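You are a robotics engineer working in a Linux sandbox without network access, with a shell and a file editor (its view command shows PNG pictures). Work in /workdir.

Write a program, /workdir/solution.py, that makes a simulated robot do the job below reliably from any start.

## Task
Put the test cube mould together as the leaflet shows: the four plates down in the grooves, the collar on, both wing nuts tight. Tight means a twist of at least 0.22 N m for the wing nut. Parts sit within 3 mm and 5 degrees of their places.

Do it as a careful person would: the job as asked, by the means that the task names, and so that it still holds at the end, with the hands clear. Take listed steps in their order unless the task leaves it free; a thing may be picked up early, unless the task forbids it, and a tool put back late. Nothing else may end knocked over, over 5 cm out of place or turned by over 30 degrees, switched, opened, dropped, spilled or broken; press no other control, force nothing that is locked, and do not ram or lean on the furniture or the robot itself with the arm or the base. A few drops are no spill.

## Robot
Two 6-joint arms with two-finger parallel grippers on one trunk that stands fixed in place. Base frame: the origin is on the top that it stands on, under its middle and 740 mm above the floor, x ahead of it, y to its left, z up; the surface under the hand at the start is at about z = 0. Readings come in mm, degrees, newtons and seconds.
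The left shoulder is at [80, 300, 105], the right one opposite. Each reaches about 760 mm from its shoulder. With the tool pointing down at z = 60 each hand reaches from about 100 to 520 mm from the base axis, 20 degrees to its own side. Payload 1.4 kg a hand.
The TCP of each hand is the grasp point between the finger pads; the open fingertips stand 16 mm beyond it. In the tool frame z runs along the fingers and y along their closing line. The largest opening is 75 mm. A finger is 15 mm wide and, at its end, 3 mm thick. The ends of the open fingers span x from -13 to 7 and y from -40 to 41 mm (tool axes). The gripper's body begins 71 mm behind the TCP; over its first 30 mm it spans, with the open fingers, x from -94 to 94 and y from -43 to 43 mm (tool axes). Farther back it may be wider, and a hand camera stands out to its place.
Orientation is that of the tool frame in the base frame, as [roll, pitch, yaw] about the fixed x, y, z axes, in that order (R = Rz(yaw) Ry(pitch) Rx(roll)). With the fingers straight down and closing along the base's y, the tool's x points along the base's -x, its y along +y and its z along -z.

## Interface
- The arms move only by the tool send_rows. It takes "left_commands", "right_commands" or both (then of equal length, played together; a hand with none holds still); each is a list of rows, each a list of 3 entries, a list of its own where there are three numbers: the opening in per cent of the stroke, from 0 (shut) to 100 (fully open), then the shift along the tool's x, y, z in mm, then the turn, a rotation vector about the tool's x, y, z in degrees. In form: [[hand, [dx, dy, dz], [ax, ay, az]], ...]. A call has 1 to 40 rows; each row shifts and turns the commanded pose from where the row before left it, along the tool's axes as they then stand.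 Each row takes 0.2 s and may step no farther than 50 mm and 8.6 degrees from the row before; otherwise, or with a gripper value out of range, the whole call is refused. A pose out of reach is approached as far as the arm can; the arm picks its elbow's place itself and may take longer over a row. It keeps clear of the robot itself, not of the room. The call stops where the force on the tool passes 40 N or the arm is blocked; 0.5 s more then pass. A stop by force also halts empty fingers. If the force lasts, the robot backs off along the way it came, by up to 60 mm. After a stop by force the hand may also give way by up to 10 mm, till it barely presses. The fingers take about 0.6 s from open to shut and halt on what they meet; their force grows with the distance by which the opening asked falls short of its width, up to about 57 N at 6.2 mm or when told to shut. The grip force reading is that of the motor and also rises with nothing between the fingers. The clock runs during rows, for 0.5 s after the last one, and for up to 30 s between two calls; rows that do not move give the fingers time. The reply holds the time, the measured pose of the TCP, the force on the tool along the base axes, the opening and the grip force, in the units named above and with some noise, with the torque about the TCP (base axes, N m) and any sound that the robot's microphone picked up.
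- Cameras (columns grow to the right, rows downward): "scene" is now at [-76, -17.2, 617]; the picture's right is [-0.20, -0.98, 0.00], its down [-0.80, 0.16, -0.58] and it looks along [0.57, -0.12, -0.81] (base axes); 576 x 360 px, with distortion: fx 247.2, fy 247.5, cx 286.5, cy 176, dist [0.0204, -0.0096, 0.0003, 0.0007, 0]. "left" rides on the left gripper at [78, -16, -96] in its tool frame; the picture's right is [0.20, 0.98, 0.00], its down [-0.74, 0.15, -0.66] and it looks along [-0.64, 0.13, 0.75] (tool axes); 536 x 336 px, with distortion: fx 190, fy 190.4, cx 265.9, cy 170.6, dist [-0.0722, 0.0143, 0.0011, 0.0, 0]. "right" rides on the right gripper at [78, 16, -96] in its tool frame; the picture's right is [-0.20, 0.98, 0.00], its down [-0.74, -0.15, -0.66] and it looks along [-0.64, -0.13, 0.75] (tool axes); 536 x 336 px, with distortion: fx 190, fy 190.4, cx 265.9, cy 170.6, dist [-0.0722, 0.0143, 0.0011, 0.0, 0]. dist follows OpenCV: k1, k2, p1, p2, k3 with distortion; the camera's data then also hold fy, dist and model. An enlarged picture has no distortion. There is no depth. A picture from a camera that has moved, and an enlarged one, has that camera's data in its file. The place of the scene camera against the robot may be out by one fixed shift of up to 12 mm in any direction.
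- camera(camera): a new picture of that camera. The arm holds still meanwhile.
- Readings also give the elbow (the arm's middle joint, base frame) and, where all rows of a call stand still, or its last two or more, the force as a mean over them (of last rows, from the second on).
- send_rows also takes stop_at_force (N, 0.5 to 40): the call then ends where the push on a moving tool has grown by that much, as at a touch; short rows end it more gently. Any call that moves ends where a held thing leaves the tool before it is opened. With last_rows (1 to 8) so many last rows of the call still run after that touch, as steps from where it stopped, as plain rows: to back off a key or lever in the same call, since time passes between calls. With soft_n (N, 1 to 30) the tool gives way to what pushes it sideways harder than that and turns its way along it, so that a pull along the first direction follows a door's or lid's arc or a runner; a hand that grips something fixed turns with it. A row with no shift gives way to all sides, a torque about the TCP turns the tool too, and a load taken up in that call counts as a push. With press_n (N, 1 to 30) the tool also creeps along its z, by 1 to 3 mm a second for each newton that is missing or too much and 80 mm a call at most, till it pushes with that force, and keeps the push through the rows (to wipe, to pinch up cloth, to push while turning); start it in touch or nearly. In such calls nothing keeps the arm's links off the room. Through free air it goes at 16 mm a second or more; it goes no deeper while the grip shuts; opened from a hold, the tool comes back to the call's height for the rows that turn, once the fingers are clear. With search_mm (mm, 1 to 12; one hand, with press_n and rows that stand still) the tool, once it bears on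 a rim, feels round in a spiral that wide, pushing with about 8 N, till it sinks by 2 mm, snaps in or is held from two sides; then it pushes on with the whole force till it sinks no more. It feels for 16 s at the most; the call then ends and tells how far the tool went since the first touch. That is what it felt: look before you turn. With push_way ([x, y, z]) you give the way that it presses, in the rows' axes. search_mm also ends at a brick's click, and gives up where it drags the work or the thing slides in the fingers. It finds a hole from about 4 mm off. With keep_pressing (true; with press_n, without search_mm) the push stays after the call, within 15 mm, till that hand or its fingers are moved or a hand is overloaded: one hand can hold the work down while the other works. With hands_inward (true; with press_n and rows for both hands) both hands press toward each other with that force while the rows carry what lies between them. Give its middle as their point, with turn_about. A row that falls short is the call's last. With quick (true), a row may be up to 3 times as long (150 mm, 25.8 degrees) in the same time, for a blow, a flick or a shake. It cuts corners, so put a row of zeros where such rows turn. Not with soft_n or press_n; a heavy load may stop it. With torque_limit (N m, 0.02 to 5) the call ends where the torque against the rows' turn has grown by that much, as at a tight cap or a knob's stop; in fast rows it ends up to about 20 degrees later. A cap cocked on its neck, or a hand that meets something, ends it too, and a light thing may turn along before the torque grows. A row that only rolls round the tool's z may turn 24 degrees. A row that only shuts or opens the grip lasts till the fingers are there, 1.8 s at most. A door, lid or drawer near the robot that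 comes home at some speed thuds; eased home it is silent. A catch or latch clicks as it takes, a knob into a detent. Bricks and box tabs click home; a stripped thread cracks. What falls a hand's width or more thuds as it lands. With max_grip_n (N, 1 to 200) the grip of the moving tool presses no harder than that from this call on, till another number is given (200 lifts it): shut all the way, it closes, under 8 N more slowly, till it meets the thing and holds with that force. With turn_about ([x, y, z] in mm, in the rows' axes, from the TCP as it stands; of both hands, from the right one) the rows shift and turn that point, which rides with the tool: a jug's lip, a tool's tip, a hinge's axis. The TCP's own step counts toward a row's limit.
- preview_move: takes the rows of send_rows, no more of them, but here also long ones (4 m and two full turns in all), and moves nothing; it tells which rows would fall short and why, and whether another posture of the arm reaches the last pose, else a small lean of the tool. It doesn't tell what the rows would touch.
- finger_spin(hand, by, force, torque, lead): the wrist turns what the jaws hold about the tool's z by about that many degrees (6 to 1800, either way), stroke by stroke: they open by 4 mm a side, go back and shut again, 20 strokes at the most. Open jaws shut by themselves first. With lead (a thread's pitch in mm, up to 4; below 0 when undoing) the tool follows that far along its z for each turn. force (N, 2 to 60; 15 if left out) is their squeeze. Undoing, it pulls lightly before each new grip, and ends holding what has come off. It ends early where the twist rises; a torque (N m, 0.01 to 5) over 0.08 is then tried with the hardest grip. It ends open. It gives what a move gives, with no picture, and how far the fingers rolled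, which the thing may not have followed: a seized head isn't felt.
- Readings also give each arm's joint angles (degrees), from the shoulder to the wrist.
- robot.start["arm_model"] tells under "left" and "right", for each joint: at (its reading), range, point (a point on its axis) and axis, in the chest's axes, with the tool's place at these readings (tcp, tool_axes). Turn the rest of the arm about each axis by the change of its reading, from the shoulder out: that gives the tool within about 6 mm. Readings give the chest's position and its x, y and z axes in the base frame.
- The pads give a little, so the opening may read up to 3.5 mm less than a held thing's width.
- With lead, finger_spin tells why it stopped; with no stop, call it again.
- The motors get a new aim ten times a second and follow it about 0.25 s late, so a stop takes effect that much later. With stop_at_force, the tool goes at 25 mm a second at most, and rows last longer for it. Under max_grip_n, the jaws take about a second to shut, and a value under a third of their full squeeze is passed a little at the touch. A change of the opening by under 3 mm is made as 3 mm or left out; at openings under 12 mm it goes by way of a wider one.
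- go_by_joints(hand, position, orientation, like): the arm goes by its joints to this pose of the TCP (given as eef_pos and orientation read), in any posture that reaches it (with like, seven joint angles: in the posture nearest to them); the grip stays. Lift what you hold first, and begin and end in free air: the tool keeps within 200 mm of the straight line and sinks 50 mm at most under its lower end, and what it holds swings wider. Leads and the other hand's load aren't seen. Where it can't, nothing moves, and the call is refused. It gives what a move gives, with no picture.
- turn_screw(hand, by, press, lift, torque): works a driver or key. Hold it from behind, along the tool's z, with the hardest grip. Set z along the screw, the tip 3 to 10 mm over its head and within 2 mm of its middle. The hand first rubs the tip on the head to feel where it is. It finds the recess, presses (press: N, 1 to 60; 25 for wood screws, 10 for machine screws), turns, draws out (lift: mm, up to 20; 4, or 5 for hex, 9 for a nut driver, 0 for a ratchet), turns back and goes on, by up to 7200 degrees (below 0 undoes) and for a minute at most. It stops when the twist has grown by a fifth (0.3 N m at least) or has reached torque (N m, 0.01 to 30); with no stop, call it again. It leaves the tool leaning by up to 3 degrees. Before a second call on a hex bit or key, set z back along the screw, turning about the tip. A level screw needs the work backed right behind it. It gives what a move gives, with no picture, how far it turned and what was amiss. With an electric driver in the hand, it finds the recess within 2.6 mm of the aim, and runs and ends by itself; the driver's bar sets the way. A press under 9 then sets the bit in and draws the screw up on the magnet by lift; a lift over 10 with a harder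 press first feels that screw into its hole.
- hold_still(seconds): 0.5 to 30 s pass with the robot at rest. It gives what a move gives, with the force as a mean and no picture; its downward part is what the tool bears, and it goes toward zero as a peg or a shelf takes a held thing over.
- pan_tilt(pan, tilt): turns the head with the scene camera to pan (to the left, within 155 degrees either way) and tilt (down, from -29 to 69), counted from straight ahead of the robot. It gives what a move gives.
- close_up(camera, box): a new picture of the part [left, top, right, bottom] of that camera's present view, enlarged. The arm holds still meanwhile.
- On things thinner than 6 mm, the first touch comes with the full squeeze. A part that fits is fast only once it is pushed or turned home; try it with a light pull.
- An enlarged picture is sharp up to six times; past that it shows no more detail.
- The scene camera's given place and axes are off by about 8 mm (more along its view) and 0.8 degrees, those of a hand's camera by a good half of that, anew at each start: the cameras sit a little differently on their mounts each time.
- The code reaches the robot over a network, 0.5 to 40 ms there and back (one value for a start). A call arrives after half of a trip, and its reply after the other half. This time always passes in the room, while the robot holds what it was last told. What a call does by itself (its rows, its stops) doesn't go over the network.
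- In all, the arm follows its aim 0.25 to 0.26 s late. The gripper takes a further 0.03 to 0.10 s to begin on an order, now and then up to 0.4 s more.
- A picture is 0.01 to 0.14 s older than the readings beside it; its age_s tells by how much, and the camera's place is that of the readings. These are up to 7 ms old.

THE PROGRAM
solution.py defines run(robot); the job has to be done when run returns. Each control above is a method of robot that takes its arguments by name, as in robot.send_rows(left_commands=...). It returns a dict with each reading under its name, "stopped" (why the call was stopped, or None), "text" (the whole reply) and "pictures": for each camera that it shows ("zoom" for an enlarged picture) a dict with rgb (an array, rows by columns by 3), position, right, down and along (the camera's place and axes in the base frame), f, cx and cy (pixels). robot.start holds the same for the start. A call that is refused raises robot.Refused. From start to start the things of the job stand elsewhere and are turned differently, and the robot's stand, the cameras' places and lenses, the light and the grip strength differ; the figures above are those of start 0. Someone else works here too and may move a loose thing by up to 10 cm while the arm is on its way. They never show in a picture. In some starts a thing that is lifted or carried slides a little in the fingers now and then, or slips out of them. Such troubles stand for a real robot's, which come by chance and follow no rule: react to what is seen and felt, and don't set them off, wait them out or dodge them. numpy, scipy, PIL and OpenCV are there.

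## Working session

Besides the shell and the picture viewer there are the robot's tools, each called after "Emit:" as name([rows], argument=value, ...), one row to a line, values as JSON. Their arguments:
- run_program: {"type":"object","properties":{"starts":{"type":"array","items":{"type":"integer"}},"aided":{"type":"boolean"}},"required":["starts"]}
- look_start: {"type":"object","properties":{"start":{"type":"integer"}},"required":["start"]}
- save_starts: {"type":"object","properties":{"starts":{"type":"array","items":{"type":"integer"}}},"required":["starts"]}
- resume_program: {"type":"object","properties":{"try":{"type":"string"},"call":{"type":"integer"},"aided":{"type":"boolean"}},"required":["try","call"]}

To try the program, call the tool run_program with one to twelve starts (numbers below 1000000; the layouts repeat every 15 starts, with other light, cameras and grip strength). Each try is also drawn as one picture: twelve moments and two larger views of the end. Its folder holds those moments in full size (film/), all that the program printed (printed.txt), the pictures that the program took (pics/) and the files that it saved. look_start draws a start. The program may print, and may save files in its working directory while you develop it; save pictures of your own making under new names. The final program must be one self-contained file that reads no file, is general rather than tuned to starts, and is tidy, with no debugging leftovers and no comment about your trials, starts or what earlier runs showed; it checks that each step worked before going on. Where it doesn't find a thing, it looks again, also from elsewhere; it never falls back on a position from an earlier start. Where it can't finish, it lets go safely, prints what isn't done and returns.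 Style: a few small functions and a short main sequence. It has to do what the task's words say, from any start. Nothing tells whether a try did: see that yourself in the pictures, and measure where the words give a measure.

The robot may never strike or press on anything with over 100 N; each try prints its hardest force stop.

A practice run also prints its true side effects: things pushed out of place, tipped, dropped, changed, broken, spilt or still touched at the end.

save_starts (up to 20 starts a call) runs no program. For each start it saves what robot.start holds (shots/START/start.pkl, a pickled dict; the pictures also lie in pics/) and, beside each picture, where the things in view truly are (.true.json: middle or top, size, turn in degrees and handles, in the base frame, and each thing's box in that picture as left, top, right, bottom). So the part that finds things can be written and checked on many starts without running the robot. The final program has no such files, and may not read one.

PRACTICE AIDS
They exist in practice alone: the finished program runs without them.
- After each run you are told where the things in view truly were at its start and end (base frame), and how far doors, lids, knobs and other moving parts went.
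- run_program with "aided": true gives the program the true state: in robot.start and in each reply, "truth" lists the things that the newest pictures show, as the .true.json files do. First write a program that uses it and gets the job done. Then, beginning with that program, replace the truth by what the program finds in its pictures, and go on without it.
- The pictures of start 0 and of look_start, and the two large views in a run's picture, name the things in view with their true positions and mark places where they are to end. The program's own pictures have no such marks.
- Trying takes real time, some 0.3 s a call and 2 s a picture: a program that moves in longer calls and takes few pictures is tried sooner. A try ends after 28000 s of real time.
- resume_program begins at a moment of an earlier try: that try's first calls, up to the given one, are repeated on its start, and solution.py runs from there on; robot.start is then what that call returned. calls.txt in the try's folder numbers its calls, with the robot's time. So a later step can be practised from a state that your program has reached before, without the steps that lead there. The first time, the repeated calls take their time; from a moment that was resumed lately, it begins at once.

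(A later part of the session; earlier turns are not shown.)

Emit:
run_program(starts=[91,77,78,79,95,113,114,85,71,104,90,88])

```text
start 91: the program ran to its end; ended at 2174 s after 876 calls; force stops 0; side effects: none; picture: runs/034_start91/film.png
truly, at the start (base frame, mm): mould base middle [350.0, 245.0, 44.0], turned 172.0 degrees; grooved side middle [325.0, 475.0, 25.0], turned -89.0 degrees; grooved side middle [141.0, 479.0, 25.0], turned 9.0 degrees; cross plate middle [235.0, -24.0, 29.0], turned -90.0 degrees; cross plate middle [235.0, -68.0, 29.0], turned -90.0 degrees; cross plate middle [235.0, -112.0, 29.0], turned -90.0 degrees; cross plate middle [235.0, -156.0, 29.0], turned -90.0 degrees; filling collar middle [428.0, 11.0, 10.0], turned -122.0 degrees; wing nut middle [491.0, 385.0, 8.0], turned 50.0 degrees; wing nut middle [437.0, 435.0, 8.0], turned 85.0 degrees; leaflet middle [672.0, 149.0, 133.0], turned -86.0 degrees
truly, at the end (base frame, mm): mould base middle [349.0, 245.0, 44.0], turned 172.0 degrees; grooved side middle [345.0, 216.0, 33.0], turned 172.0 degrees; grooved side middle [353.0, 274.0, 33.0], turned -8.0 degrees; cross plate middle [377.0, 241.0, 33.0], turned 172.0 degrees; cross plate middle [433.0, 234.0, 33.0], turned -8.0 degrees; cross plate middle [322.0, 249.0, 33.0], turned -8.0 degrees; cross plate middle [266.0, 257.0, 33.0], turned 171.0 degrees; filling collar middle [349.0, 245.0, 68.0], turned -8.0 degrees; wing nut middle [230.0, 262.0, 90.0], turned 133.0 degrees; wing nut middle [468.0, 228.0, 90.0], turned -26.0 degrees; leaflet middle [672.0, 149.0, 133.0], turned -86.0 degrees
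The mould is together and both nuts are tight.

start 77: the program ran to its end; ended at 1960 s after 839 calls; force stops 2, the hardest at 45 N; side effects: none; picture: runs/034_start77/film.png
truly, at the start (base frame, mm): mould base middle [282.0, 14.0, 44.0], turned 147.0 degrees; grooved side middle [404.0, 270.0, 25.0], turned -120.0 degrees; grooved side middle [177.0, 383.0, 25.0], turned 93.0 degrees; cross plate middle [235.0, -124.0, 29.0], turned -90.0 degrees; cross plate middle [235.0, -168.0, 29.0], turned -90.0 degrees; cross plate middle [235.0, -212.0, 29.0], turned -90.0 degrees; cross plate middle [235.0, -256.0, 29.0], turned -90.0 degrees; filling collar middle [416.0, -217.0, 10.0], turned 18.0 degrees; wing nut middle [266.0, 360.0, 8.0], turned 111.0 degrees; wing nut middle [294.0, 213.0, 8.0], turned -118.0 degrees; leaflet middle [665.0, 217.0, 133.0], turned -87.0 degrees
truly, at the end (base frame, mm): mould base middle [282.0, 14.0, 44.0], turned 147.0 degrees; grooved side middle [266.0, -11.0, 33.0], turned 147.0 degrees; grooved side middle [298.0, 39.0, 33.0], turned -33.0 degrees; cross plate middle [353.0, -32.0, 33.0], turned -33.0 degrees; cross plate middle [306.0, -1.0, 33.0], turned -33.0 degrees; cross plate middle [212.0, 60.0, 33.0], turned -33.0 degrees; cross plate middle [259.0, 29.0, 33.0], turned -33.0 degrees; filling collar middle [282.0, 14.0, 68.0], turned 147.0 degrees; wing nut middle [383.0, -51.0, 90.0], turned -17.0 degrees; wing nut middle [181.0, 79.0, 90.0], turned -47.0 degrees; leaflet middle [665.0, 217.0, 133.0], turned -87.0 degrees
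The mould is together and both nuts are tight.

start 78: the program ran to its end; ended at 2361 s after 922 calls; force stops 0; side effects: none; picture: runs/034_start78/film.png
truly, at the start (base frame, mm): mould base middle [166.0, 89.0, 44.0], turned -100.0 degrees; grooved side middle [331.0, 433.0, 25.0], turned -86.0 degrees; grooved side middle [495.0, 287.0, 25.0], turned -79.0 degrees; cross plate middle [235.0, -124.0, 29.0], turned -90.0 degrees; cross plate middle [235.0, -168.0, 29.0], turned -90.0 degrees; cross plate middle [235.0, -212.0, 29.0], turned -90.0 degrees; cross plate middle [235.0, -256.0, 29.0], turned -90.0 degrees; filling collar middle [351.0, 84.0, 10.0], turned -114.0 degrees; wing nut middle [351.0, 257.0, 8.0], turned 131.0 degrees; leaflet middle [675.0, 12.0, 133.0], turned -89.0 degrees
truly, at the end (base frame, mm): mould base middle [166.0, 89.0, 44.0], turned -100.0 degrees; grooved side middle [195.0, 83.0, 33.0], turned -100.0 degrees; grooved side middle [137.0, 94.0, 33.0], turned 80.0 degrees; cross plate middle [171.0, 116.0, 33.0], turned -100.0 degrees; cross plate middle [181.0, 171.0, 33.0], turned -101.0 degrees; cross plate middle [151.0, 6.0, 33.0], turned 80.0 degrees; cross plate middle [161.0, 61.0, 33.0], turned 80.0 degrees; filling collar middle [166.0, 89.0, 68.0], turned 80.0 degrees; wing nut middle [188.0, 207.0, 90.0], turned 147.0 degrees; wing nut middle [145.0, -30.0, 90.0], turned 37.0 degrees
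The mould is together and both nuts are tight.

start 79: the program ran to its end; ended at 1963 s after 814 calls; force stops 0; side effects: none; picture: runs/034_start79/film.png
truly, at the start (base frame, mm): mould base middle [214.0, 20.0, 44.0], turned -86.0 degrees; grooved side middle [365.0, 277.0, 25.0], turned -1.0 degrees; grooved side middle [216.0, 352.0, 25.0], turned -93.0 degrees; cross plate middle [235.0, -224.0, 29.0], turned -90.0 degrees; cross plate middle [235.0, -268.0, 29.0], turned -90.0 degrees; cross plate middle [235.0, -312.0, 29.0], turned -90.0 degrees; cross plate middle [235.0, -356.0, 29.0], turned -90.0 degrees; filling collar middle [439.0, -203.0, 10.0], turned -73.0 degrees; wing nut middle [413.0, 43.0, 8.0], turned -116.0 degrees; wing nut middle [353.0, 200.0, 8.0], turned 118.0 degrees; leaflet middle [664.0, 71.0, 133.0], turned -92.0 degrees
truly, at the end (base frame, mm): mould base middle [215.0, 20.0, 44.0], turned -86.0 degrees; grooved side middle [245.0, 22.0, 33.0], turned -86.0 degrees; grooved side middle [186.0, 18.0, 33.0], turned 94.0 degrees; cross plate middle [214.0, 48.0, 33.0], turned 94.0 degrees; cross plate middle [217.0, -8.0, 33.0], turned -86.0 degrees; cross plate middle [221.0, -64.0, 33.0], turned -86.0 degrees; cross plate middle [210.0, 104.0, 33.0], turned 94.0 degrees; filling collar middle [215.0, 20.0, 68.0], turned -86.0 degrees; wing nut middle [207.0, 140.0, 90.0], turned -25.0 degrees; wing nut middle [223.0, -100.0, 90.0], turned -59.0 degrees
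The mould is together and both nuts are tight.

start 95: the program ran to its end; ended at 2010 s after 860 calls; force stops 0; side effects: none; picture: runs/034_start95/film.png
truly, at the start (base frame, mm): mould base middle [267.0, 290.0, 44.0], turned -93.0 degrees; grooved side middle [439.0, 664.0, 25.0], turned -116.0 degrees; grooved side middle [31.0, 590.0, 25.0], turned 123.0 degrees; cross plate middle [235.0, 76.0, 29.0], turned -90.0 degrees; cross plate middle [235.0, 32.0, 29.0], turned -90.0 degrees; cross plate middle [235.0, -12.0, 29.0], turned -90.0 degrees; cross plate middle [235.0, -56.0, 29.0], turned -90.0 degrees; filling collar middle [458.0, 122.0, 10.0], turned -72.0 degrees; wing nut middle [410.0, 378.0, 8.0], turned 174.0 degrees; leaflet middle [681.0, 346.0, 133.0], turned -91.0 degrees
truly, at the end (base frame, mm): mould base middle [267.0, 289.0, 44.0], turned -93.0 degrees; grooved side middle [238.0, 291.0, 33.0], turned 87.0 degrees; grooved side middle [296.0, 288.0, 33.0], turned -93.0 degrees; cross plate middle [271.0, 373.0, 33.0], turned -92.0 degrees; cross plate middle [268.0, 317.0, 33.0], turned -93.0 degrees; cross plate middle [266.0, 261.0, 33.0], turned 87.0 degrees; cross plate middle [263.0, 205.0, 33.0], turned -93.0 degrees; filling collar middle [267.0, 289.0, 68.0], turned 88.0 degrees; wing nut middle [261.0, 169.0, 90.0], turned 90.0 degrees; wing nut middle [272.0, 409.0, 90.0], turned 38.0 degrees; leaflet middle [681.0, 346.0, 133.0], turned -91.0 degrees
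The mould is together and both nuts are tight.

start 113: the program ran to its end; ended at 695 s after 261 calls; force stops 0; side effects: none; picture: runs/034_start113/film.png
truly, at the start (base frame, mm): mould base middle [337.0, 234.0, 45.0], turned 76.0 degrees; grooved side middle [-89.0, 182.0, 25.0], turned -99.0 degrees; grooved side middle [187.0, -36.0, 25.0], turned 70.0 degrees; cross plate middle [416.0, 395.0, 29.0], turned 45.0 degrees; cross plate middle [448.0, 426.0, 29.0], turned 45.0 degrees; cross plate middle [479.0, 457.0, 29.0], turned 45.0 degrees; cross plate middle [510.0, 489.0, 29.0], turned 45.0 degrees; filling collar middle [273.0, 438.0, 10.0], turned 37.0 degrees; wing nut middle [149.0, 304.0, 8.0], turned -135.0 degrees; leaflet middle [-105.0, 496.0, 133.0], turned 47.0 degrees
truly, at the end (base frame, mm): mould base middle [337.0, 234.0, 45.0], turned 76.0 degrees; grooved side middle [-89.0, 182.0, 25.0], turned -99.0 degrees; grooved side middle [212.0, -13.0, 25.0], turned -125.0 degrees; cross plate middle [416.0, 395.0, 29.0], turned 45.0 degrees; cross plate middle [448.0, 426.0, 29.0], turned 45.0 degrees; cross plate middle [479.0, 457.0, 29.0], turned 45.0 degrees; cross plate middle [510.0, 489.0, 29.0], turned 45.0 degrees; filling collar middle [273.0, 438.0, 10.0], turned 37.0 degrees; wing nut middle [139.0, 127.0, 8.0], turned -3.0 degrees; wing nut middle [149.0, 304.0, 8.0], turned -135.0 degrees
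Giving up: too much has gone wrong. Not done: 2 x side, 4 x plate, 1 x collar, 2 x nut, tightening the nuts

start 114: the program ran to its end; ended at 2224 s after 958 calls; force stops 0; side effects: none; picture: runs/034_start114/film.png
truly, at the start (base frame, mm): mould base middle [268.0, -175.0, 44.0], turned 13.0 degrees; grooved side middle [333.0, 182.0, 25.0], turned -70.0 degrees; grooved side middle [218.0, 154.0, 25.0], turned -94.0 degrees; cross plate middle [235.0, -324.0, 29.0], turned -90.0 degrees; cross plate middle [235.0, -368.0, 29.0], turned -90.0 degrees; filling collar middle [446.0, -395.0, 10.0], turned 16.0 degrees; wing nut middle [231.0, -46.0, 8.0], turned 67.0 degrees; wing nut middle [90.0, 74.0, 8.0], turned 163.0 degrees; leaflet middle [667.0, -65.0, 133.0], turned -91.0 degrees
truly, at the end (base frame, mm): mould base middle [267.0, -178.0, 44.0], turned 14.0 degrees; grooved side middle [260.0, -149.0, 33.0], turned 14.0 degrees; grooved side middle [275.0, -206.0, 33.0], turned -166.0 degrees; cross plate middle [349.0, -158.0, 33.0], turned -165.0 degrees; cross plate middle [295.0, -171.0, 33.0], turned -166.0 degrees; cross plate middle [240.0, -185.0, 33.0], turned -166.0 degrees; cross plate middle [186.0, -198.0, 33.0], turned 14.0 degrees; filling collar middle [267.0, -178.0, 68.0], turned 14.0 degrees; wing nut middle [384.0, -149.0, 90.0], turned -42.0 degrees; wing nut middle [151.0, -207.0, 90.0], turned -114.0 degrees
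The mould is together and both nuts are tight.

start 85: the program ran to its end; ended at 2519 s after 1090 calls; force stops 0; side effects: none; picture: runs/034_start85/film.png
truly, at the start (base frame, mm): mould base middle [279.0, 200.0, 44.0], turned 150.0 degrees; grooved side middle [457.0, 526.0, 25.0], turned -18.0 degrees; grooved side middle [119.0, 533.0, 25.0], turned 26.0 degrees; cross plate middle [235.0, -24.0, 29.0], turned -90.0 degrees; cross plate middle [235.0, -68.0, 29.0], turned -90.0 degrees; cross plate middle [235.0, -112.0, 29.0], turned -90.0 degrees; cross plate middle [235.0, -156.0, 29.0], turned -90.0 degrees; filling collar middle [440.0, -141.0, 10.0], turned -16.0 degrees; wing nut middle [337.0, 417.0, 8.0], turned 7.0 degrees; wing nut middle [316.0, 491.0, 8.0], turned -85.0 degrees; leaflet middle [634.0, 166.0, 133.0], turned -83.0 degrees
truly, at the end (base frame, mm): mould base middle [281.0, 196.0, 44.0], turned 150.0 degrees; grooved side middle [296.0, 222.0, 33.0], turned -30.0 degrees; grooved side middle [266.0, 171.0, 33.0], turned 150.0 degrees; cross plate middle [257.0, 210.0, 33.0], turned -30.0 degrees; cross plate middle [305.0, 182.0, 33.0], turned -30.0 degrees; cross plate middle [354.0, 155.0, 33.0], turned 150.0 degrees; filling collar middle [281.0, 196.0, 68.0], turned -30.0 degrees; wing nut middle [385.0, 137.0, 90.0], turned -170.0 degrees; wing nut middle [177.0, 256.0, 90.0], turned -13.0 degrees; leaflet middle [634.0, 166.0, 133.0], turned -83.0 degrees
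The mould is together and both nuts are tight.

start 71: the program ran to its end; ended at 3301 s after 1264 calls; force stops 0; side effects: none; picture: runs/034_start71/film.png
truly, at the start (base frame, mm): mould base middle [369.0, 36.0, 44.0], turned 173.0 degrees; grooved side middle [292.0, 466.0, 25.0], turned 158.0 degrees; grooved side middle [382.0, 251.0, 25.0], turned -167.0 degrees; cross plate middle [235.0, -124.0, 29.0], turned -90.0 degrees; cross plate middle [235.0, -168.0, 29.0], turned -90.0 degrees; cross plate middle [235.0, -212.0, 29.0], turned -90.0 degrees; cross plate middle [235.0, -256.0, 29.0], turned -90.0 degrees; filling collar middle [421.0, -219.0, 10.0], turned 10.0 degrees; wing nut middle [408.0, 346.0, 8.0], turned -86.0 degrees; wing nut middle [223.0, 360.0, 8.0], turned 106.0 degrees; leaflet middle [637.0, 126.0, 133.0], turned -88.0 degrees
truly, at the end (base frame, mm): mould base middle [369.0, 36.0, 44.0], turned 174.0 degrees; grooved side middle [372.0, 65.0, 33.0], turned -6.0 degrees; grooved side middle [366.0, 7.0, 33.0], turned 174.0 degrees; cross plate middle [397.0, 33.0, 33.0], turned 174.0 degrees; cross plate middle [286.0, 45.0, 33.0], turned 174.0 degrees; cross plate middle [453.0, 27.0, 33.0], turned -6.0 degrees; cross plate middle [342.0, 39.0, 33.0], turned -6.0 degrees; filling collar middle [369.0, 36.0, 68.0], turned -6.0 degrees; wing nut middle [250.0, 49.0, 90.0], turned 142.0 degrees; wing nut middle [489.0, 23.0, 92.0], turned 170.0 degrees; leaflet middle [637.0, 126.0, 133.0], turned -88.0 degrees
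RuntimeError: time cap

start 104: the program ran to its end; ended at 1987 s after 853 calls; force stops 0; side effects: none; picture: runs/034_start104/film.png
truly, at the start (base frame, mm): mould base middle [258.0, -81.0, 44.0], turned 3.0 degrees; grooved side middle [272.0, 29.0, 25.0], turned -11.0 degrees; grooved side middle [333.0, 212.0, 25.0], turned 78.0 degrees; cross plate middle [235.0, -324.0, 29.0], turned -90.0 degrees; cross plate middle [235.0, -368.0, 29.0], turned -90.0 degrees; filling collar middle [455.0, -413.0, 10.0], turned 89.0 degrees; wing nut middle [179.0, 198.0, 8.0], turned -158.0 degrees; wing nut middle [419.0, 174.0, 8.0], turned -34.0 degrees; leaflet middle [593.0, 20.0, 133.0], turned -81.0 degrees
truly, at the end (base frame, mm): mould base middle [257.0, -80.0, 44.0], turned 3.0 degrees; grooved side middle [256.0, -51.0, 33.0], turned 3.0 degrees; grooved side middle [259.0, -110.0, 33.0], turned -177.0 degrees; cross plate middle [341.0, -76.0, 33.0], turned -177.0 degrees; cross plate middle [286.0, -79.0, 33.0], turned 3.0 degrees; cross plate middle [174.0, -85.0, 33.0], turned 3.0 degrees; cross plate middle [230.0, -82.0, 33.0], turned 3.0 degrees; filling collar middle [257.0, -80.0, 68.0], turned 3.0 degrees; wing nut middle [138.0, -86.0, 90.0], turned 85.0 degrees; wing nut middle [377.0, -74.0, 90.0], turned -49.0 degrees
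The mould is together and both nuts are tight.

start 90: the program ran to its end; ended at 1962 s after 855 calls; force stops 0; side effects: none; picture: runs/034_start90/film.png
truly, at the start (base frame, mm): mould base middle [312.0, 25.0, 44.0], turned 99.0 degrees; grooved side middle [115.0, 43.0, 25.0], turned -85.0 degrees; grooved side middle [363.0, 349.0, 25.0], turned 5.0 degrees; cross plate middle [235.0, -224.0, 29.0], turned -90.0 degrees; cross plate middle [235.0, -268.0, 29.0], turned -90.0 degrees; cross plate middle [235.0, -312.0, 29.0], turned -90.0 degrees; cross plate middle [235.0, -356.0, 29.0], turned -90.0 degrees; filling collar middle [456.0, -260.0, 10.0], turned 87.0 degrees; wing nut middle [501.0, 101.0, 8.0], turned -107.0 degrees; leaflet middle [673.0, 77.0, 133.0], turned -87.0 degrees
truly, at the end (base frame, mm): mould base middle [311.0, 24.0, 44.0], turned 99.0 degrees; grooved side middle [282.0, 20.0, 33.0], turned 99.0 degrees; grooved side middle [340.0, 29.0, 33.0], turned -81.0 degrees; cross plate middle [298.0, 107.0, 33.0], turned -81.0 degrees; cross plate middle [307.0, 52.0, 33.0], turned -81.0 degrees; cross plate middle [324.0, -59.0, 33.0], turned -81.0 degrees; cross plate middle [315.0, -3.0, 33.0], turned -81.0 degrees; filling collar middle [311.0, 25.0, 68.0], turned -82.0 degrees; wing nut middle [329.0, -94.0, 90.0], turned 146.0 degrees; wing nut middle [293.0, 143.0, 90.0], turned -45.0 degrees
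The mould is together and both nuts are tight.

start 88: the program ran to its end; ended at 1797 s after 760 calls; force stops 0; side effects: none; picture: runs/034_start88/film.png
truly, at the start (base frame, mm): mould base middle [208.0, -39.0, 44.0], turned -45.0 degrees; grooved side middle [306.0, 254.0, 25.0], turned -87.0 degrees; grooved side middle [246.0, 295.0, 25.0], turned 99.0 degrees; cross plate middle [235.0, -224.0, 29.0], turned -90.0 degrees; filling collar middle [486.0, -340.0, 10.0], turned 157.0 degrees; wing nut middle [382.0, 296.0, 8.0], turned -174.0 degrees; wing nut middle [414.0, 162.0, 8.0], turned -63.0 degrees; leaflet middle [582.0, -16.0, 133.0], turned -100.0 degrees
truly, at the end (base frame, mm): mould base middle [208.0, -40.0, 44.0], turned -45.0 degrees; grooved side middle [187.0, -60.0, 33.0], turned 135.0 degrees; grooved side middle [229.0, -19.0, 33.0], turned -45.0 degrees; cross plate middle [149.0, 20.0, 33.0], turned -45.0 degrees; cross plate middle [188.0, -20.0, 33.0], turned -45.0 degrees; cross plate middle [267.0, -99.0, 33.0], turned 135.0 degrees; cross plate middle [228.0, -60.0, 33.0], turned -45.0 degrees; filling collar middle [208.0, -40.0, 68.0], turned -45.0 degrees; wing nut middle [293.0, -125.0, 90.0], turned -68.0 degrees; wing nut middle [124.0, 45.0, 90.0], turned -72.0 degrees
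The mould is together and both nuts are tight.
```

```bash
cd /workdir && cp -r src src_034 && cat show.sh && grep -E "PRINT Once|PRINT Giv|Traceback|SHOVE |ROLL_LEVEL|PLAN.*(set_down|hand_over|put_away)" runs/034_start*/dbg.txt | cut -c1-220
```

```text
#!/bin/bash
# show.sh RUN FROMCALL TOCALL [grep -v pattern]
awk -v a=$2 -v b=$3 '{n=substr($1,2)+0} /^\[/ && n>=a && n<=b' /workdir/runs/$1/dbg.txt | grep -Ev " cand |\] thing |${4:-zzzz}" | sed -E 's/ sig=\[[^]]*\]//; s/ [0-9.]+s$//; s/  +/ /g; s/\[ /[/g; s/ \]/]/g' | cut -c1-170
runs/034_start104/dbg.txt:[543 t1238] PLAN 18.9 set_down right (251.6,73.6,8.0|90.0,0.0,-110.9) 8.6s
runs/034_start104/dbg.txt:[601 t1395] PRINT Once more: the nut slipped out of the fingers
runs/034_start113/dbg.txt:[89 t265] PRINT Once more: the side slipped out of the fingers
runs/034_start113/dbg.txt:[120 t350] PRINT Once more: the side slipped out of the fingers
runs/034_start113/dbg.txt:[139 t387] PRINT Once more: no way found to move the side
runs/034_start113/dbg.txt:[169 t486] PLAN 29.6 hand_over left (263.0,50.8,167.4|23.9,19.6,-26.4) g8 1.5s
runs/034_start113/dbg.txt:[170 t492] PRINT Once more: the side slipped out of the fingers
runs/034_start113/dbg.txt:[203 t573] PLAN 32.4 hand_over left (273.0,54.1,133.5|39.0,-23.0,-3.5) g2 2.3s
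runs/034_start113/dbg.txt:[220 t617] PLAN 20.0 set_down right (202.3,-44.6,0.0|0.0,0.0,100.0) 1.4s
runs/034_start113/dbg.txt:[221 t625] PRINT Once more: the right arm fell short of its aim
runs/034_start113/dbg.txt:[221 t625] PLAN 20.0 set_down right (195.9,-46.2,0.0|0.0,0.0,74.9) 1.5s
runs/034_start113/dbg.txt:[223 t627] PRINT Once more: the right arm fell short of its aim
runs/034_start113/dbg.txt:[223 t627] PLAN 20.0 set_down right (182.9,-31.9,0.0|0.0,0.0,77.1) 1.4s
runs/034_start113/dbg.txt:[225 t630] PRINT Once more: the right arm fell short of its aim
runs/034_start113/dbg.txt:[225 t630] PLAN 20.0 set_down right (193.0,-38.2,0.0|0.0,0.0,87.8) 1.5s
runs/034_start113/dbg.txt:[227 t632] PRINT Once more: the right arm fell short of its aim
runs/034_start113/dbg.txt:[227 t632] PLAN 20.0 set_down right (205.3,-41.0,0.0|0.0,0.0,97.8) 1.5s
runs/034_start113/dbg.txt:[229 t634] PRINT Once more: the right arm fell short of its aim
runs/034_start113/dbg.txt:[229 t634] PLAN 20.0 set_down right (236.4,-3.6,0.0|0.0,0.0,104.8) 1.4s
runs/034_start113/dbg.txt:[231 t636] PRINT Once more: the right arm fell short of its aim
runs/034_start113/dbg.txt:[231 t636] PLAN 20.0 set_down right (182.3,-33.8,0.0|0.0,0.0,86.0) 1.6s
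runs/034_start113/dbg.txt:[233 t638] PRINT Once more: the right arm fell short of its aim
runs/034_start113/dbg.txt:[233 t638] PLAN 20.0 set_down right (203.6,-37.8,0.0|0.0,0.0,55.9) 1.4s
runs/034_start113/dbg.txt:[235 t640] PRINT Once more: the right arm fell short of its aim
runs/034_start113/dbg.txt:[235 t640] PLAN 20.0 set_down right (195.8,-25.6,0.0|0.0,0.0,69.6) 1.6s
runs/034_start113/dbg.txt:[237 t642] PRINT Once more: the right arm fell short of its aim
runs/034_start113/dbg.txt:[237 t642] PLAN 20.0 set_down right (209.1,-53.6,0.0|0.0,0.0,83.8) 1.9s
runs/034_start113/dbg.txt:[239 t645] PRINT Once more: the right arm fell short of its aim
runs/034_start113/dbg.txt:[239 t645] PLAN 20.0 set_down right (204.1,-49.7,0.0|0.0,0.0,52.7) 1.4s
runs/034_start113/dbg.txt:[241 t647] PRINT Once more: the right arm fell short of its aim
runs/034_start113/dbg.txt:[241 t647] PLAN 20.0 set_down right (184.1,-34.2,0.0|0.0,0.0,85.4) 1.3s
runs/034_start113/dbg.txt:[243 t649] PRINT Once more: the right arm fell short of its aim
runs/034_start113/dbg.txt:[243 t649] PRINT Giving up: too much has gone wrong. Not done: 2 x side, 4 x plate, 1 x collar, 2 x nut, tightening the nuts
runs/034_start114/dbg.txt:[91 t234] PLAN 8.0 set_down left (354.9,10.4,0.0|0.0,0.0,133.2) 1.8s
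runs/034_start114/dbg.txt:[337 t844] PRINT Once more: the nut is not where it was
runs/034_start114/dbg.txt:[409 t1037] PRINT Once more: the right arm fell short of its aim
runs/034_start114/dbg.txt:[670 t1544] PLAN 18.6 set_down right (287.7,71.6,8.0|90.0,0.0,-99.6) 6.1s
runs/034_start71/dbg.txt:[303 t783] PRINT Once more: the plate does not go in
runs/034_start71/dbg.txt:[528 t1422] PRINT Once more: the plate does not go in
runs/034_start71/dbg.txt:[645 t1770] PRINT Once more: the plate does not go in
runs/034_start71/dbg.txt:[645 t1770] PLAN 8.1 set_down right (233.0,-44.0,0.0|0.0,0.0,-173.8) 4.4s
runs/034_start71/dbg.txt:[930 t2422] PLAN 9.4 set_down left (326.5,181.7,1.9|14.0,0.0,48.8) 4.9s
runs/034_start71/dbg.txt:[1265 t3301] Traceback (most recent call last):
runs/034_start77/dbg.txt:[329 t791] PRINT Once more: the nut was not caught
runs/034_start77/dbg.txt:[536 t1260] PLAN 8.3 set_down left (433.4,-160.1,1.9|14.0,0.0,69.7) 7.3s
runs/034_start78/dbg.txt:[447 t1202] PLAN 8.2 set_down left (329.6,-132.0,1.9|14.0,0.0,75.9) 6.4s
runs/034_start78/dbg.txt:[637 t1670] PLAN 9.1 set_down left (403.7,378.9,3.4|25.0,0.0,-169.2) 5.9s
runs/034_start79/dbg.txt:[282 t674] PRINT Once more: the nut slipped out of the fingers
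runs/034_start79/dbg.txt:[510 t1201] PLAN 8.7 set_down left (448.7,-44.4,3.4|25.0,0.0,18.9) 5.0s
runs/034_start85/dbg.txt:[331 t878] PRINT Once more: the plate does not go in
runs/034_start85/dbg.txt:[366 t950] PLAN 8.7 set_down right (401.5,-31.3,0.0|0.0,0.0,-119.8) 2.8s
runs/034_start85/dbg.txt:[462 t1163] PRINT Once more: the nut is not where it was
runs/034_start85/dbg.txt:[680 t1674] PRINT Once more: the nut is not where it was
runs/034_start85/dbg.txt:[706 t1737] PLAN 10.6 set_down left (124.5,486.8,4.4|-33.0,0.0,-126.1) 6.3s
runs/034_start88/dbg.txt:[223 t532] PRINT Once more: the plate slipped out of the fingers
runs/034_start88/dbg.txt:[250 t596] PLAN 13.3 hand_over right (342.4,35.1,119.7|-5.8,17.5,107.5) g9 4.3s
runs/034_start90/dbg.txt:[45 t78] PLAN 8.3 set_down left (452.9,103.8,0.0|0.0,0.0,69.8) 5.9s
runs/034_start90/dbg.txt:[100 t196] PRINT Once more: the side slipped out of the fingers
runs/034_start90/dbg.txt:[519 t1208] PRINT Once more: the left arm fell short of its aim
runs/034_start90/dbg.txt:[532 t1233] PRINT Once more: the left arm fell short of its aim
runs/034_start90/dbg.txt:[532 t1233] PLAN 18.6 set_down left (448.9,70.1,8.0|90.0,0.0,-12.8) 7.1s
runs/034_start91/dbg.txt:[307 t791] PLAN 19.5 set_down left (272.7,38.1,8.0|90.0,0.0,141.9) 7.2s
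runs/034_start91/dbg.txt:[348 t908] PLAN 10.6 set_down left (348.9,393.0,4.4|-33.0,0.0,-99.3) 8.9s
runs/034_start91/dbg.txt:[541 t1400] PLAN 28.5 set_down left (229.8,109.6,8.0|90.0,0.0,-68.1) 5.1s
runs/034_start91/dbg.txt:[585 t1535] PLAN 9.8 set_down right (297.0,65.7,4.4|-33.0,0.0,28.7) 6.9s
runs/034_start95/dbg.txt:[125 t318] PRINT Once more: the plate slipped out of the fingers
runs/034_start95/dbg.txt:[485 t1180] SHOVE left (168.0,369.8,19.6|-170.1,19.4,153.7) [-54.7 104.    0. ]
runs/034_start95/dbg.txt:[525 t1287] ROLL_LEVEL
runs/034_start95/dbg.txt:[540 t1306] PLAN 22.2 set_down left (446.8,455.2,8.0|-90.0,0.0,-153.1) 6.9s
```

```bash
cd /workdir && cat src/p7_bench.py
```

```text
# ---------------------------------------------------------------- the bench: looking and getting about

def lookout(swing, way=1):
    """A high posture in which the hand camera looks straight down."""
    return np.array([swing, -15, 85, 80, 90 - 33 * way, 103 * way], float)


PARKED = lookout(-35)
LOOKOUTS = [lookout(-27), lookout(35), lookout(27, -1), lookout(-85), lookout(-30, -1), lookout(80, -1), lookout(-140), lookout(-90, -1)]


def notches(view, T, others):
    """How much more the top of a side looks notched toward its +y than toward its -y."""
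    points = apply(T, [(x + dx, y, 49.8) for x in GROOVES for y in (3, -3) for dx in (-7, 0, 7)])
    pixels = view.project(points)
    shows = (view.frames(pixels) & unhidden(points, view.T[:3, 3], view.own + others)).reshape(4, 6).all(1)
    tones = view.sample(view.tone, pixels[None]).reshape(4, 2, 3, 3)
    contrast = norm(tones[:, :, 1] - tones[:, :, ::2].mean(2), axis=2)
    return (contrast[:, 0] - contrast[:, 1]).clip(-.4, .4)[shows].sum()


def same_way(T, before):
    """The pose of a thing whose ends look alike, turned round if that is more as it was before."""
    return T if T[:2, 0] @ before[:2, 0] > 0 else T @ HALF_TURN


class Bench:
    """The arms, the things whose places are known, and those that are still to be found."""

    def __init__(self, robot):
        self.robot, self.arms = robot, [Arm(robot, hand) for hand in MIRROR]
        self.things, self.lost = [], [Thing(kind) for kind in KINDS for _ in range(kind.count)]
        self.mould, self.estimate, self.wood = self.lost[0], Estimate(), {}
        self.chance, self.ground = np.random.default_rng(0), None
        self.mishaps = Trouble, robot.Refused, ValueError  # the last is that of a fit or a search with nothing to go on
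        self.built = [('metal', POSTS, np.eye(4))]  # the colour, shape and seat of all that stands on the base
        for arm in self.arms:
            self.estimate.reset(arm, np.diag(arm.UNCERTAINTY**2))

    def all(self, kind):
        return [thing for thing in self.things if thing.kind is kind]

    def other(self, arm):
        return self.arms[arm is self.arms[0]]

    def add(self, thing, spread, against=None):
        self.drop(thing)
        self.things.append(thing)
        self.estimate.reset(thing, spread, against)

    def drop(self, thing):
        self.things, self.lost = ([t for t in group if t is not thing] for group in (self.things, self.lost))

    def lose(self, thing):
        self.drop(thing)
        self.lost.append(thing)
        thing.place = None

    def build_in(self, thing, seat):
        """Counts a part as belonging to the mould from now on."""
        self.drop(thing)
        self.built.append((thing.kind.colour, thing.shape, seat))
        self.mould.shape = joined([(self.mould.shape, np.eye(4)), (thing.shape, seat)])

    def obstacles(self, *without):
        things = [thing for thing in self.things if thing not in without]
        return [b for t in things for b in (leaflet_boxes(t.T) if t.kind is LEAFLET else boxes_of(t.shape, t.T))]

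    def gaps(self, arm):
        """A function that gives the clearance of the arm and of what it holds, for postures."""
        obstacles, body = self.obstacles(), arm_boxes(self.other(arm))
        tool_balls = hand_balls(arm.hand, round(arm.width))
        if arm.held:
            tool_balls = np.r_[tool_balls, held_balls(arm.held.shape, arm.hold)]

        def gaps(q):
            found = np.min(clearances(arm, q, tool_balls, obstacles, body), 0)
            if arm.held and arm.held.kind is NUT:  # it is not carried over the open mould
                return np.minimum(found, distance(apply(arm.tool(q), [TOUCH])[:, 0], box((-82, -25, 0), (82, 25, 2000), self.mould.T)))
            return found

        return gaps

    def travel(self, arm, goal):
        arm.swing(route(arm, goal, self.gaps(arm), self.chance))

    def park(self, arm):
        if np.abs(arm.posture() - PARKED).max() > 12:
            self.travel(arm, PARKED)

    def view(self, arm, points=None, margin=0):
        self.estimate.fade(arm)
        return arm.view(arm.shapes() + self.other(arm).shapes() + [(TRUNK, np.eye(4))], points, margin)

    def coloured(self, *colours):
        """The (shape, pose) pairs of the known things and of the mould's parts that have one of these colours."""
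        parts = [(t.kind.colour, t.shape, t.T) for t in self.things] + [(c, shape, self.mould.T @ seat) for c, shape, seat in self.built]
        return [(shape, T) for colour, shape, T in parts if colour in colours]

    def cover(self, arm, but):
        """What may hide a thing, other than the robot."""
        held = [(arm.held.shape, arm.tool() @ arm.hold)] if arm.held and arm.held is not but else []
        return held + [(thing.shape, thing.T) for thing in self.things if thing is not but]

    def match(self, arm, thing, view, hints=(), least=.3):
        """The fit of a thing in the view; None if it is not there."""
        guesses = [thing.T] + [thing.T @ thing.kind.twin] * (not thing.sure)
        fit = best_fit(view, thing.shape, self.cover(arm, thing), guesses, self.estimate.expect(arm, thing)[1], hints)
        return fit if fit.score > least and fit.surprise < 45 else None

    def learn(self, arm, thing, view, fit):
        thing.T, thing.sure = fit.guess, True
        self.estimate.absorb(arm, thing, fit)
        if thing.kind is SIDE:
            thing.evidence += notches(view, fit.T, self.cover(arm, thing))
            if thing.evidence < 0:
                thing.T, thing.evidence = thing.T @ HALF_TURN, -thing.evidence

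    def look(self, arm, thing, hint=None, least=.3):
        """Measures a thing in a close-up. Tells whether it is there."""
        margin = 8 + 3 * np.sqrt(np.diag(self.estimate.expect(arm, thing)[1])[:3].max())
        view = self.view(arm, apply(thing.T if hint is None else hint, thing.shape.points), min(margin, 25))
        fit = self.match(arm, thing, view, [] if hint is None else [hint], least)
        if fit:
            self.learn(arm, thing, view, fit)
        return bool(fit)

    def check(self, arm, thing):
        """Measures a thing anew, and gives up the move if it is not as it was."""
        before = thing.T
        if not self.look(arm, thing):
            self.estimate.reset(thing, thing.resting(6, 4 + 6 * thing.kind.wobble), thing)
            self.estimate.loosen(arm)
            if not self.look(arm, thing, least=.5):
                self.lose(thing)
                raise Trouble(f'the {thing.kind.name} is not where it was')
        if norm(rotvec(inv(before) @ thing.T)) > 60:
            raise Trouble(f'the {thing.kind.name} stands another way round')

    @staticmethod
    def in_sight(view, shape, T, others=()):
        """The share of a shape's edges that lie in the picture and that neither the robot nor the others hide."""
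        facing = shape.visible(apply(inv(T), view.T[:3, 3]))
        return len(seen_edges(view, shape, T, list(others))) / max(len(facing), 1)

    def colours(self, arm, view):
        tone = wood_tone(view)
        self.wood[arm] = self.wood.get(arm, (5, .5, .1)) if tone is None else tone
        return colours(view, self.wood[arm])

    def candidates(self, arm, view, kind, centre, reach):
        """The poses in which the colours of the view suggest a thing of this kind, the likeliest first."""
        found = kind.pattern.spot(view, self.colours(arm, view)[kind.pattern.colour], centre, reach)
        return [T for _, T in sorted(found, key=lambda f: -f[0]) if self.in_sight(view, kind.shape, T) > .35]

    def is_taken(self, arm, kind, T):
        """Whether a thing at this pose would be one that is known already, or out of all reach."""
        at = apply(T, kind.shape.middle)
        for thing in self.things:
            leeway = 2 * np.sqrt(np.diag(self.estimate.expect(arm, thing)[1])[:2].max())
            if thing.kind is kind and norm(at - thing.middle) < 25 + leeway:
                return True
            if distance(at, *boxes_of(thing.shape, thing.T)) < 3:
                return True
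        return norm((at[0] - 60, abs(at[1]) - 300)) > (900 if kind is LEAFLET else 700)

    def examine(self, arm, thing, T):
        """Takes a close look whether a lost thing is at about this pose, and if so counts it among the known ones."""
        before, thing.sure, thing.evidence = thing.T, thing is self.mould, 0
        thing.T = same_way(T, before) if thing.sure else T
        self.estimate.reset(thing, thing.resting(12, 4 + 3 * thing.kind.wobble))
        view = self.view(arm, apply(T, thing.shape.corners), 25)
        fit = self.match(arm, thing, view)
        convincing = fit and fit.score - fit.surprise * thing.kind.wobble / 400 > (.72 if thing.kind is LEAFLET else .5)
        if not convincing or self.is_taken(arm, thing.kind, fit.T) or self.in_sight(view, thing.shape, fit.T, self.cover(arm, thing)) < .35:
            thing.T = before
            return
        self.add(thing, thing.resting(60, 30))
        self.learn(arm, thing, view, fit)

    def scan(self, arm):
        """Looks from where the arm stands at the big things that are known, then for those that are lost."""
        view = self.view(arm)
        for thing in self.all(BASE) + self.all(COLLAR):
            if self.in_sight(view, thing.shape, thing.T) > .5:
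                for T in self.candidates(arm, view, thing.kind, thing.middle, 100)[:1]:
                    self.look(arm, thing, same_way(T, thing.T), .5)
        for kind in (BASE, COLLAR, RACK, SIDE, NUT, LEAFLET):
            if any(thing.kind is kind for thing in self.lost):
                spots = [T for T in self.candidates(arm, view, kind, view.T[:3, 3], 620) if not self.is_taken(arm, kind, T)]
                for T in spots[:4]:
                    wanted = [thing for thing in self.lost if thing.kind is kind]
                    if wanted and not self.is_taken(arm, kind, T):
                        self.examine(arm, wanted[0], T)

    def survey(self):
        """Gets the arms ready and scans from one lookout after the other till all the things are found."""
        for arm in self.arms:
            arm.swing([np.r_[arm.posture()[0], PARKED[1:4], arm.posture()[4:]], LOOKOUTS[0]])
            if not any(arm.find_fingers() for _ in range(3)):
                raise Trouble(f'the {arm.hand} camera does not make out its fingers')
            arm.grip(0)
        for count, (arm, q) in enumerate((arm, q + turned * np.eye(6)[0]) for turned in (0, 20) for q in LOOKOUTS for arm in self.arms):
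            if (self.lost or count < 4) and self.visit(arm, q):
                self.scan(arm)
        self.lost = [thing for thing in self.lost if thing.kind is not LEAFLET]
        if self.lost:
            raise Trouble('not found: ' + ', '.join(thing.kind.name for thing in self.lost))
        rack, = self.all(RACK)
        rack.shape = RACK_BODY
        for plate in (Thing(PLATE, rack.T @ slot) for slot in RACK_SLOTS):
            self.add(plate, plate.resting(3, 2))
        self.ground = Delaunay([(60, -300), (60, 300)] + [thing.middle[:2] for thing in self.things])

    def is_open(self, arm, postures):
        return np.min(clearances(arm, postures, hand_balls(arm.hand, 0), self.obstacles(), enough=60), 0) > 40

    def visit(self, arm, q):
        """Takes the arm to a lookout, unless that is too near to something."""
        if not self.is_open(arm, q[None])[0]:
            return False
        self.park(self.other(arm))
        self.travel(arm, q)
        return True


# ---------------------------------------------------------------- finding a part that has fallen or been moved

def face(bench, points, away, before):
    """Takes an arm to where its camera has a good view of the points, from another side than before. Gives the arm, or None."""
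    centre, options = points.mean(0), []
    for arm in bench.arms:
        postures = bench.chance.uniform(LOW + 7, HIGH - 7, (40000, 6))
        postures[:, 0] = np.degrees(np.arctan2(300 - centre[1] * MIRROR[arm.hand], centre[0] - 60)) + postures[:, 0] / 3
        eyes = arm.eye(q=postures)
        X, ways = apply(inv(eyes), [centre])[:, 0], unit(eyes[:, :3, 3] - centre)
        good = (np.abs(X - X[:, 2:] * (0, -.4, 0) - (0, 0, away)) < away * np.array((.6, .2, .3))).all(1) & (ways[:, 2] > .7)
        good = np.flatnonzero(good & (arm.slack(postures) > 3))[:200]
        for k in good[bench.is_open(arm, postures[good])] if len(good) else ():
            shows = unhidden(points, eyes[k, :3, 3], bench.cover(arm, None) + [(hand_shape(round(arm.width)), arm.tool(postures[k]))]).mean()
            fresh = min([.5] + [norm(ways[k] - way) for way in before])
            effort = norm(postures[k] - arm.posture()) / 600 + bool(arm.held)
            options.append((2 * shows + 3 * fresh + ways[k, 2] * (1 if before else 3) - effort, arm, postures[k], ways[k]))
    if options:
        _, arm, q, way = max(options, key=lambda option: option[0])
        before.append(way)
        bench.visit(arm, q)
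        return arm


def landmark(bench, point):
    """The mould or the rack, whichever is nearer."""
    return min(bench.all(BASE) + bench.all(RACK), key=lambda thing: norm(thing.middle - point))


def anchored_view(bench, arm, anchor, points=None):
    """A view whose pose has just been put right by a look at a known thing, if that is in sight."""
    if bench.in_sight(bench.view(arm), anchor.shape, anchor.T) > .6:
        bench.estimate.loosen(arm)
        bench.look(arm, anchor, least=.45)
    return bench.view(arm, points)


def likeness(bench, arm, view, kind):
    """How much each pixel looks like a lost part of this kind, from -1 to 1, and where a known thing would look so too."""
    like = 2 * bench.colours(arm, view)[kind.colour] - 1
    taken, dark = view.blind | view.cover(bench.coloured(kind.colour, 'paper'), 3), view.cover([(BASE.shape, bench.mould.T)], 2)
    if kind.colour == 'metal' and (dark & ~taken).any():
        brighter = view.tone[..., 0] - np.percentile(view.tone[dark & ~taken, 0], 35)
        like = np.where(dark, np.minimum(like, (4 * brighter - 1.2).clip(-.3, 1)), like)
    return np.float32(like), taken


def traces(bench, arm, kind, anchor):
    """For each patch in the arm's view that could be a lost part: the points at different heights that it may show."""
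    view = anchored_view(bench, arm, anchor)
    like, taken = likeness(bench, arm, view, kind)
    mask = cv2.morphologyEx(np.uint8((like > 0) & ~taken), cv2.MORPH_CLOSE, np.ones((3, 3)))
    count, _, stats, centres = cv2.connectedComponentsWithStats(mask)
    rays = [view.beneath(centre, np.array((12, 5, 12, 25, 45, 65, 88))) for centre in centres[1:]]
    return [ray for ray, area in zip(rays, stats[1:, 4]) if 1.5 < area * (norm(ray[0] - view.T[:3, 3]) / view.f)**2 / kind.length < 150]


def inspect(bench, thing, centres):
    """Looks from three sides whether a lost part lies at one of the centres, and if so counts it among the known things."""
    radius, testimonies, before, anchor = .55 * thing.kind.length + 10, [], [], landmark(bench, centres[0])
    for _ in range(3):
        arm = face(bench, centres[0] + level(arc(0, 0, radius / 2), 0), 190 + radius, before)
        if not arm:
            return
        view = anchored_view(bench, arm, anchor, (centres[:, None] + level(arc(0, 0, radius + 10), 0)).reshape(-1, 3))
        testimonies.append((Testimony(view, *likeness(bench, arm, view, thing.kind), bench.cover(arm, thing)), inv(anchor.T) @ view.T))
    for testimony, against in testimonies:
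        testimony.view.T = anchor.T @ against
    merit, fit = Inquest([testimony for testimony, _ in testimonies], thing.shape, bench.cover(arm, thing), centres).verdict(thing.kind.twin)
    if merit > .37:
        thing.T, thing.sure, thing.evidence = fit.T, thing.kind is not PLATE, 0
        bench.add(thing, spread_of((1.5, 1.5, 1, 1, 1, 2)) * (1 + thing.kind.wobble) / fit.score, anchor)


def hunt(bench, thing):
    """Looks for a lost thing, first around where it was and then from the nearest lookouts."""
    place, before, tried = thing.middle * (1, 1, 0), [], []
    lookouts = sorted(((arm, q + bench.chance.uniform(-6, 6) * np.eye(6)[0]) for arm in bench.arms for q in LOOKOUTS),
                      key=lambda stop: norm(apply(stop[0].eye(q=stop[1]), (0, -60, 450))[:2] - place[:2]))
    for k in range(9):
        arm = face(bench, place + level(arc(0, 0, 60), 20), 300, before) if k < 3 else bench.visit(*lookouts[k - 3]) and lookouts[k - 3][0]
        if arm and thing is bench.mould:
            bench.scan(arm)
        elif arm:
            found = [centres for centres in traces(bench, arm, thing.kind, landmark(bench, place)) if norm(centres[0] - place) < 170 + 40 * k]
            found = [centres for centres in found if sum(norm(centres[0] - at) < 25 for at in tried) <= k // 3]
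            for centres in sorted(found, key=lambda centres: norm(centres[0] - place))[:2]:
                if thing in bench.lost:
                    tried.append(centres[0])
                    inspect(bench, thing, centres)
        if thing not in bench.lost:
            return
    raise Trouble(f'the {thing.kind.name} is not found')
```

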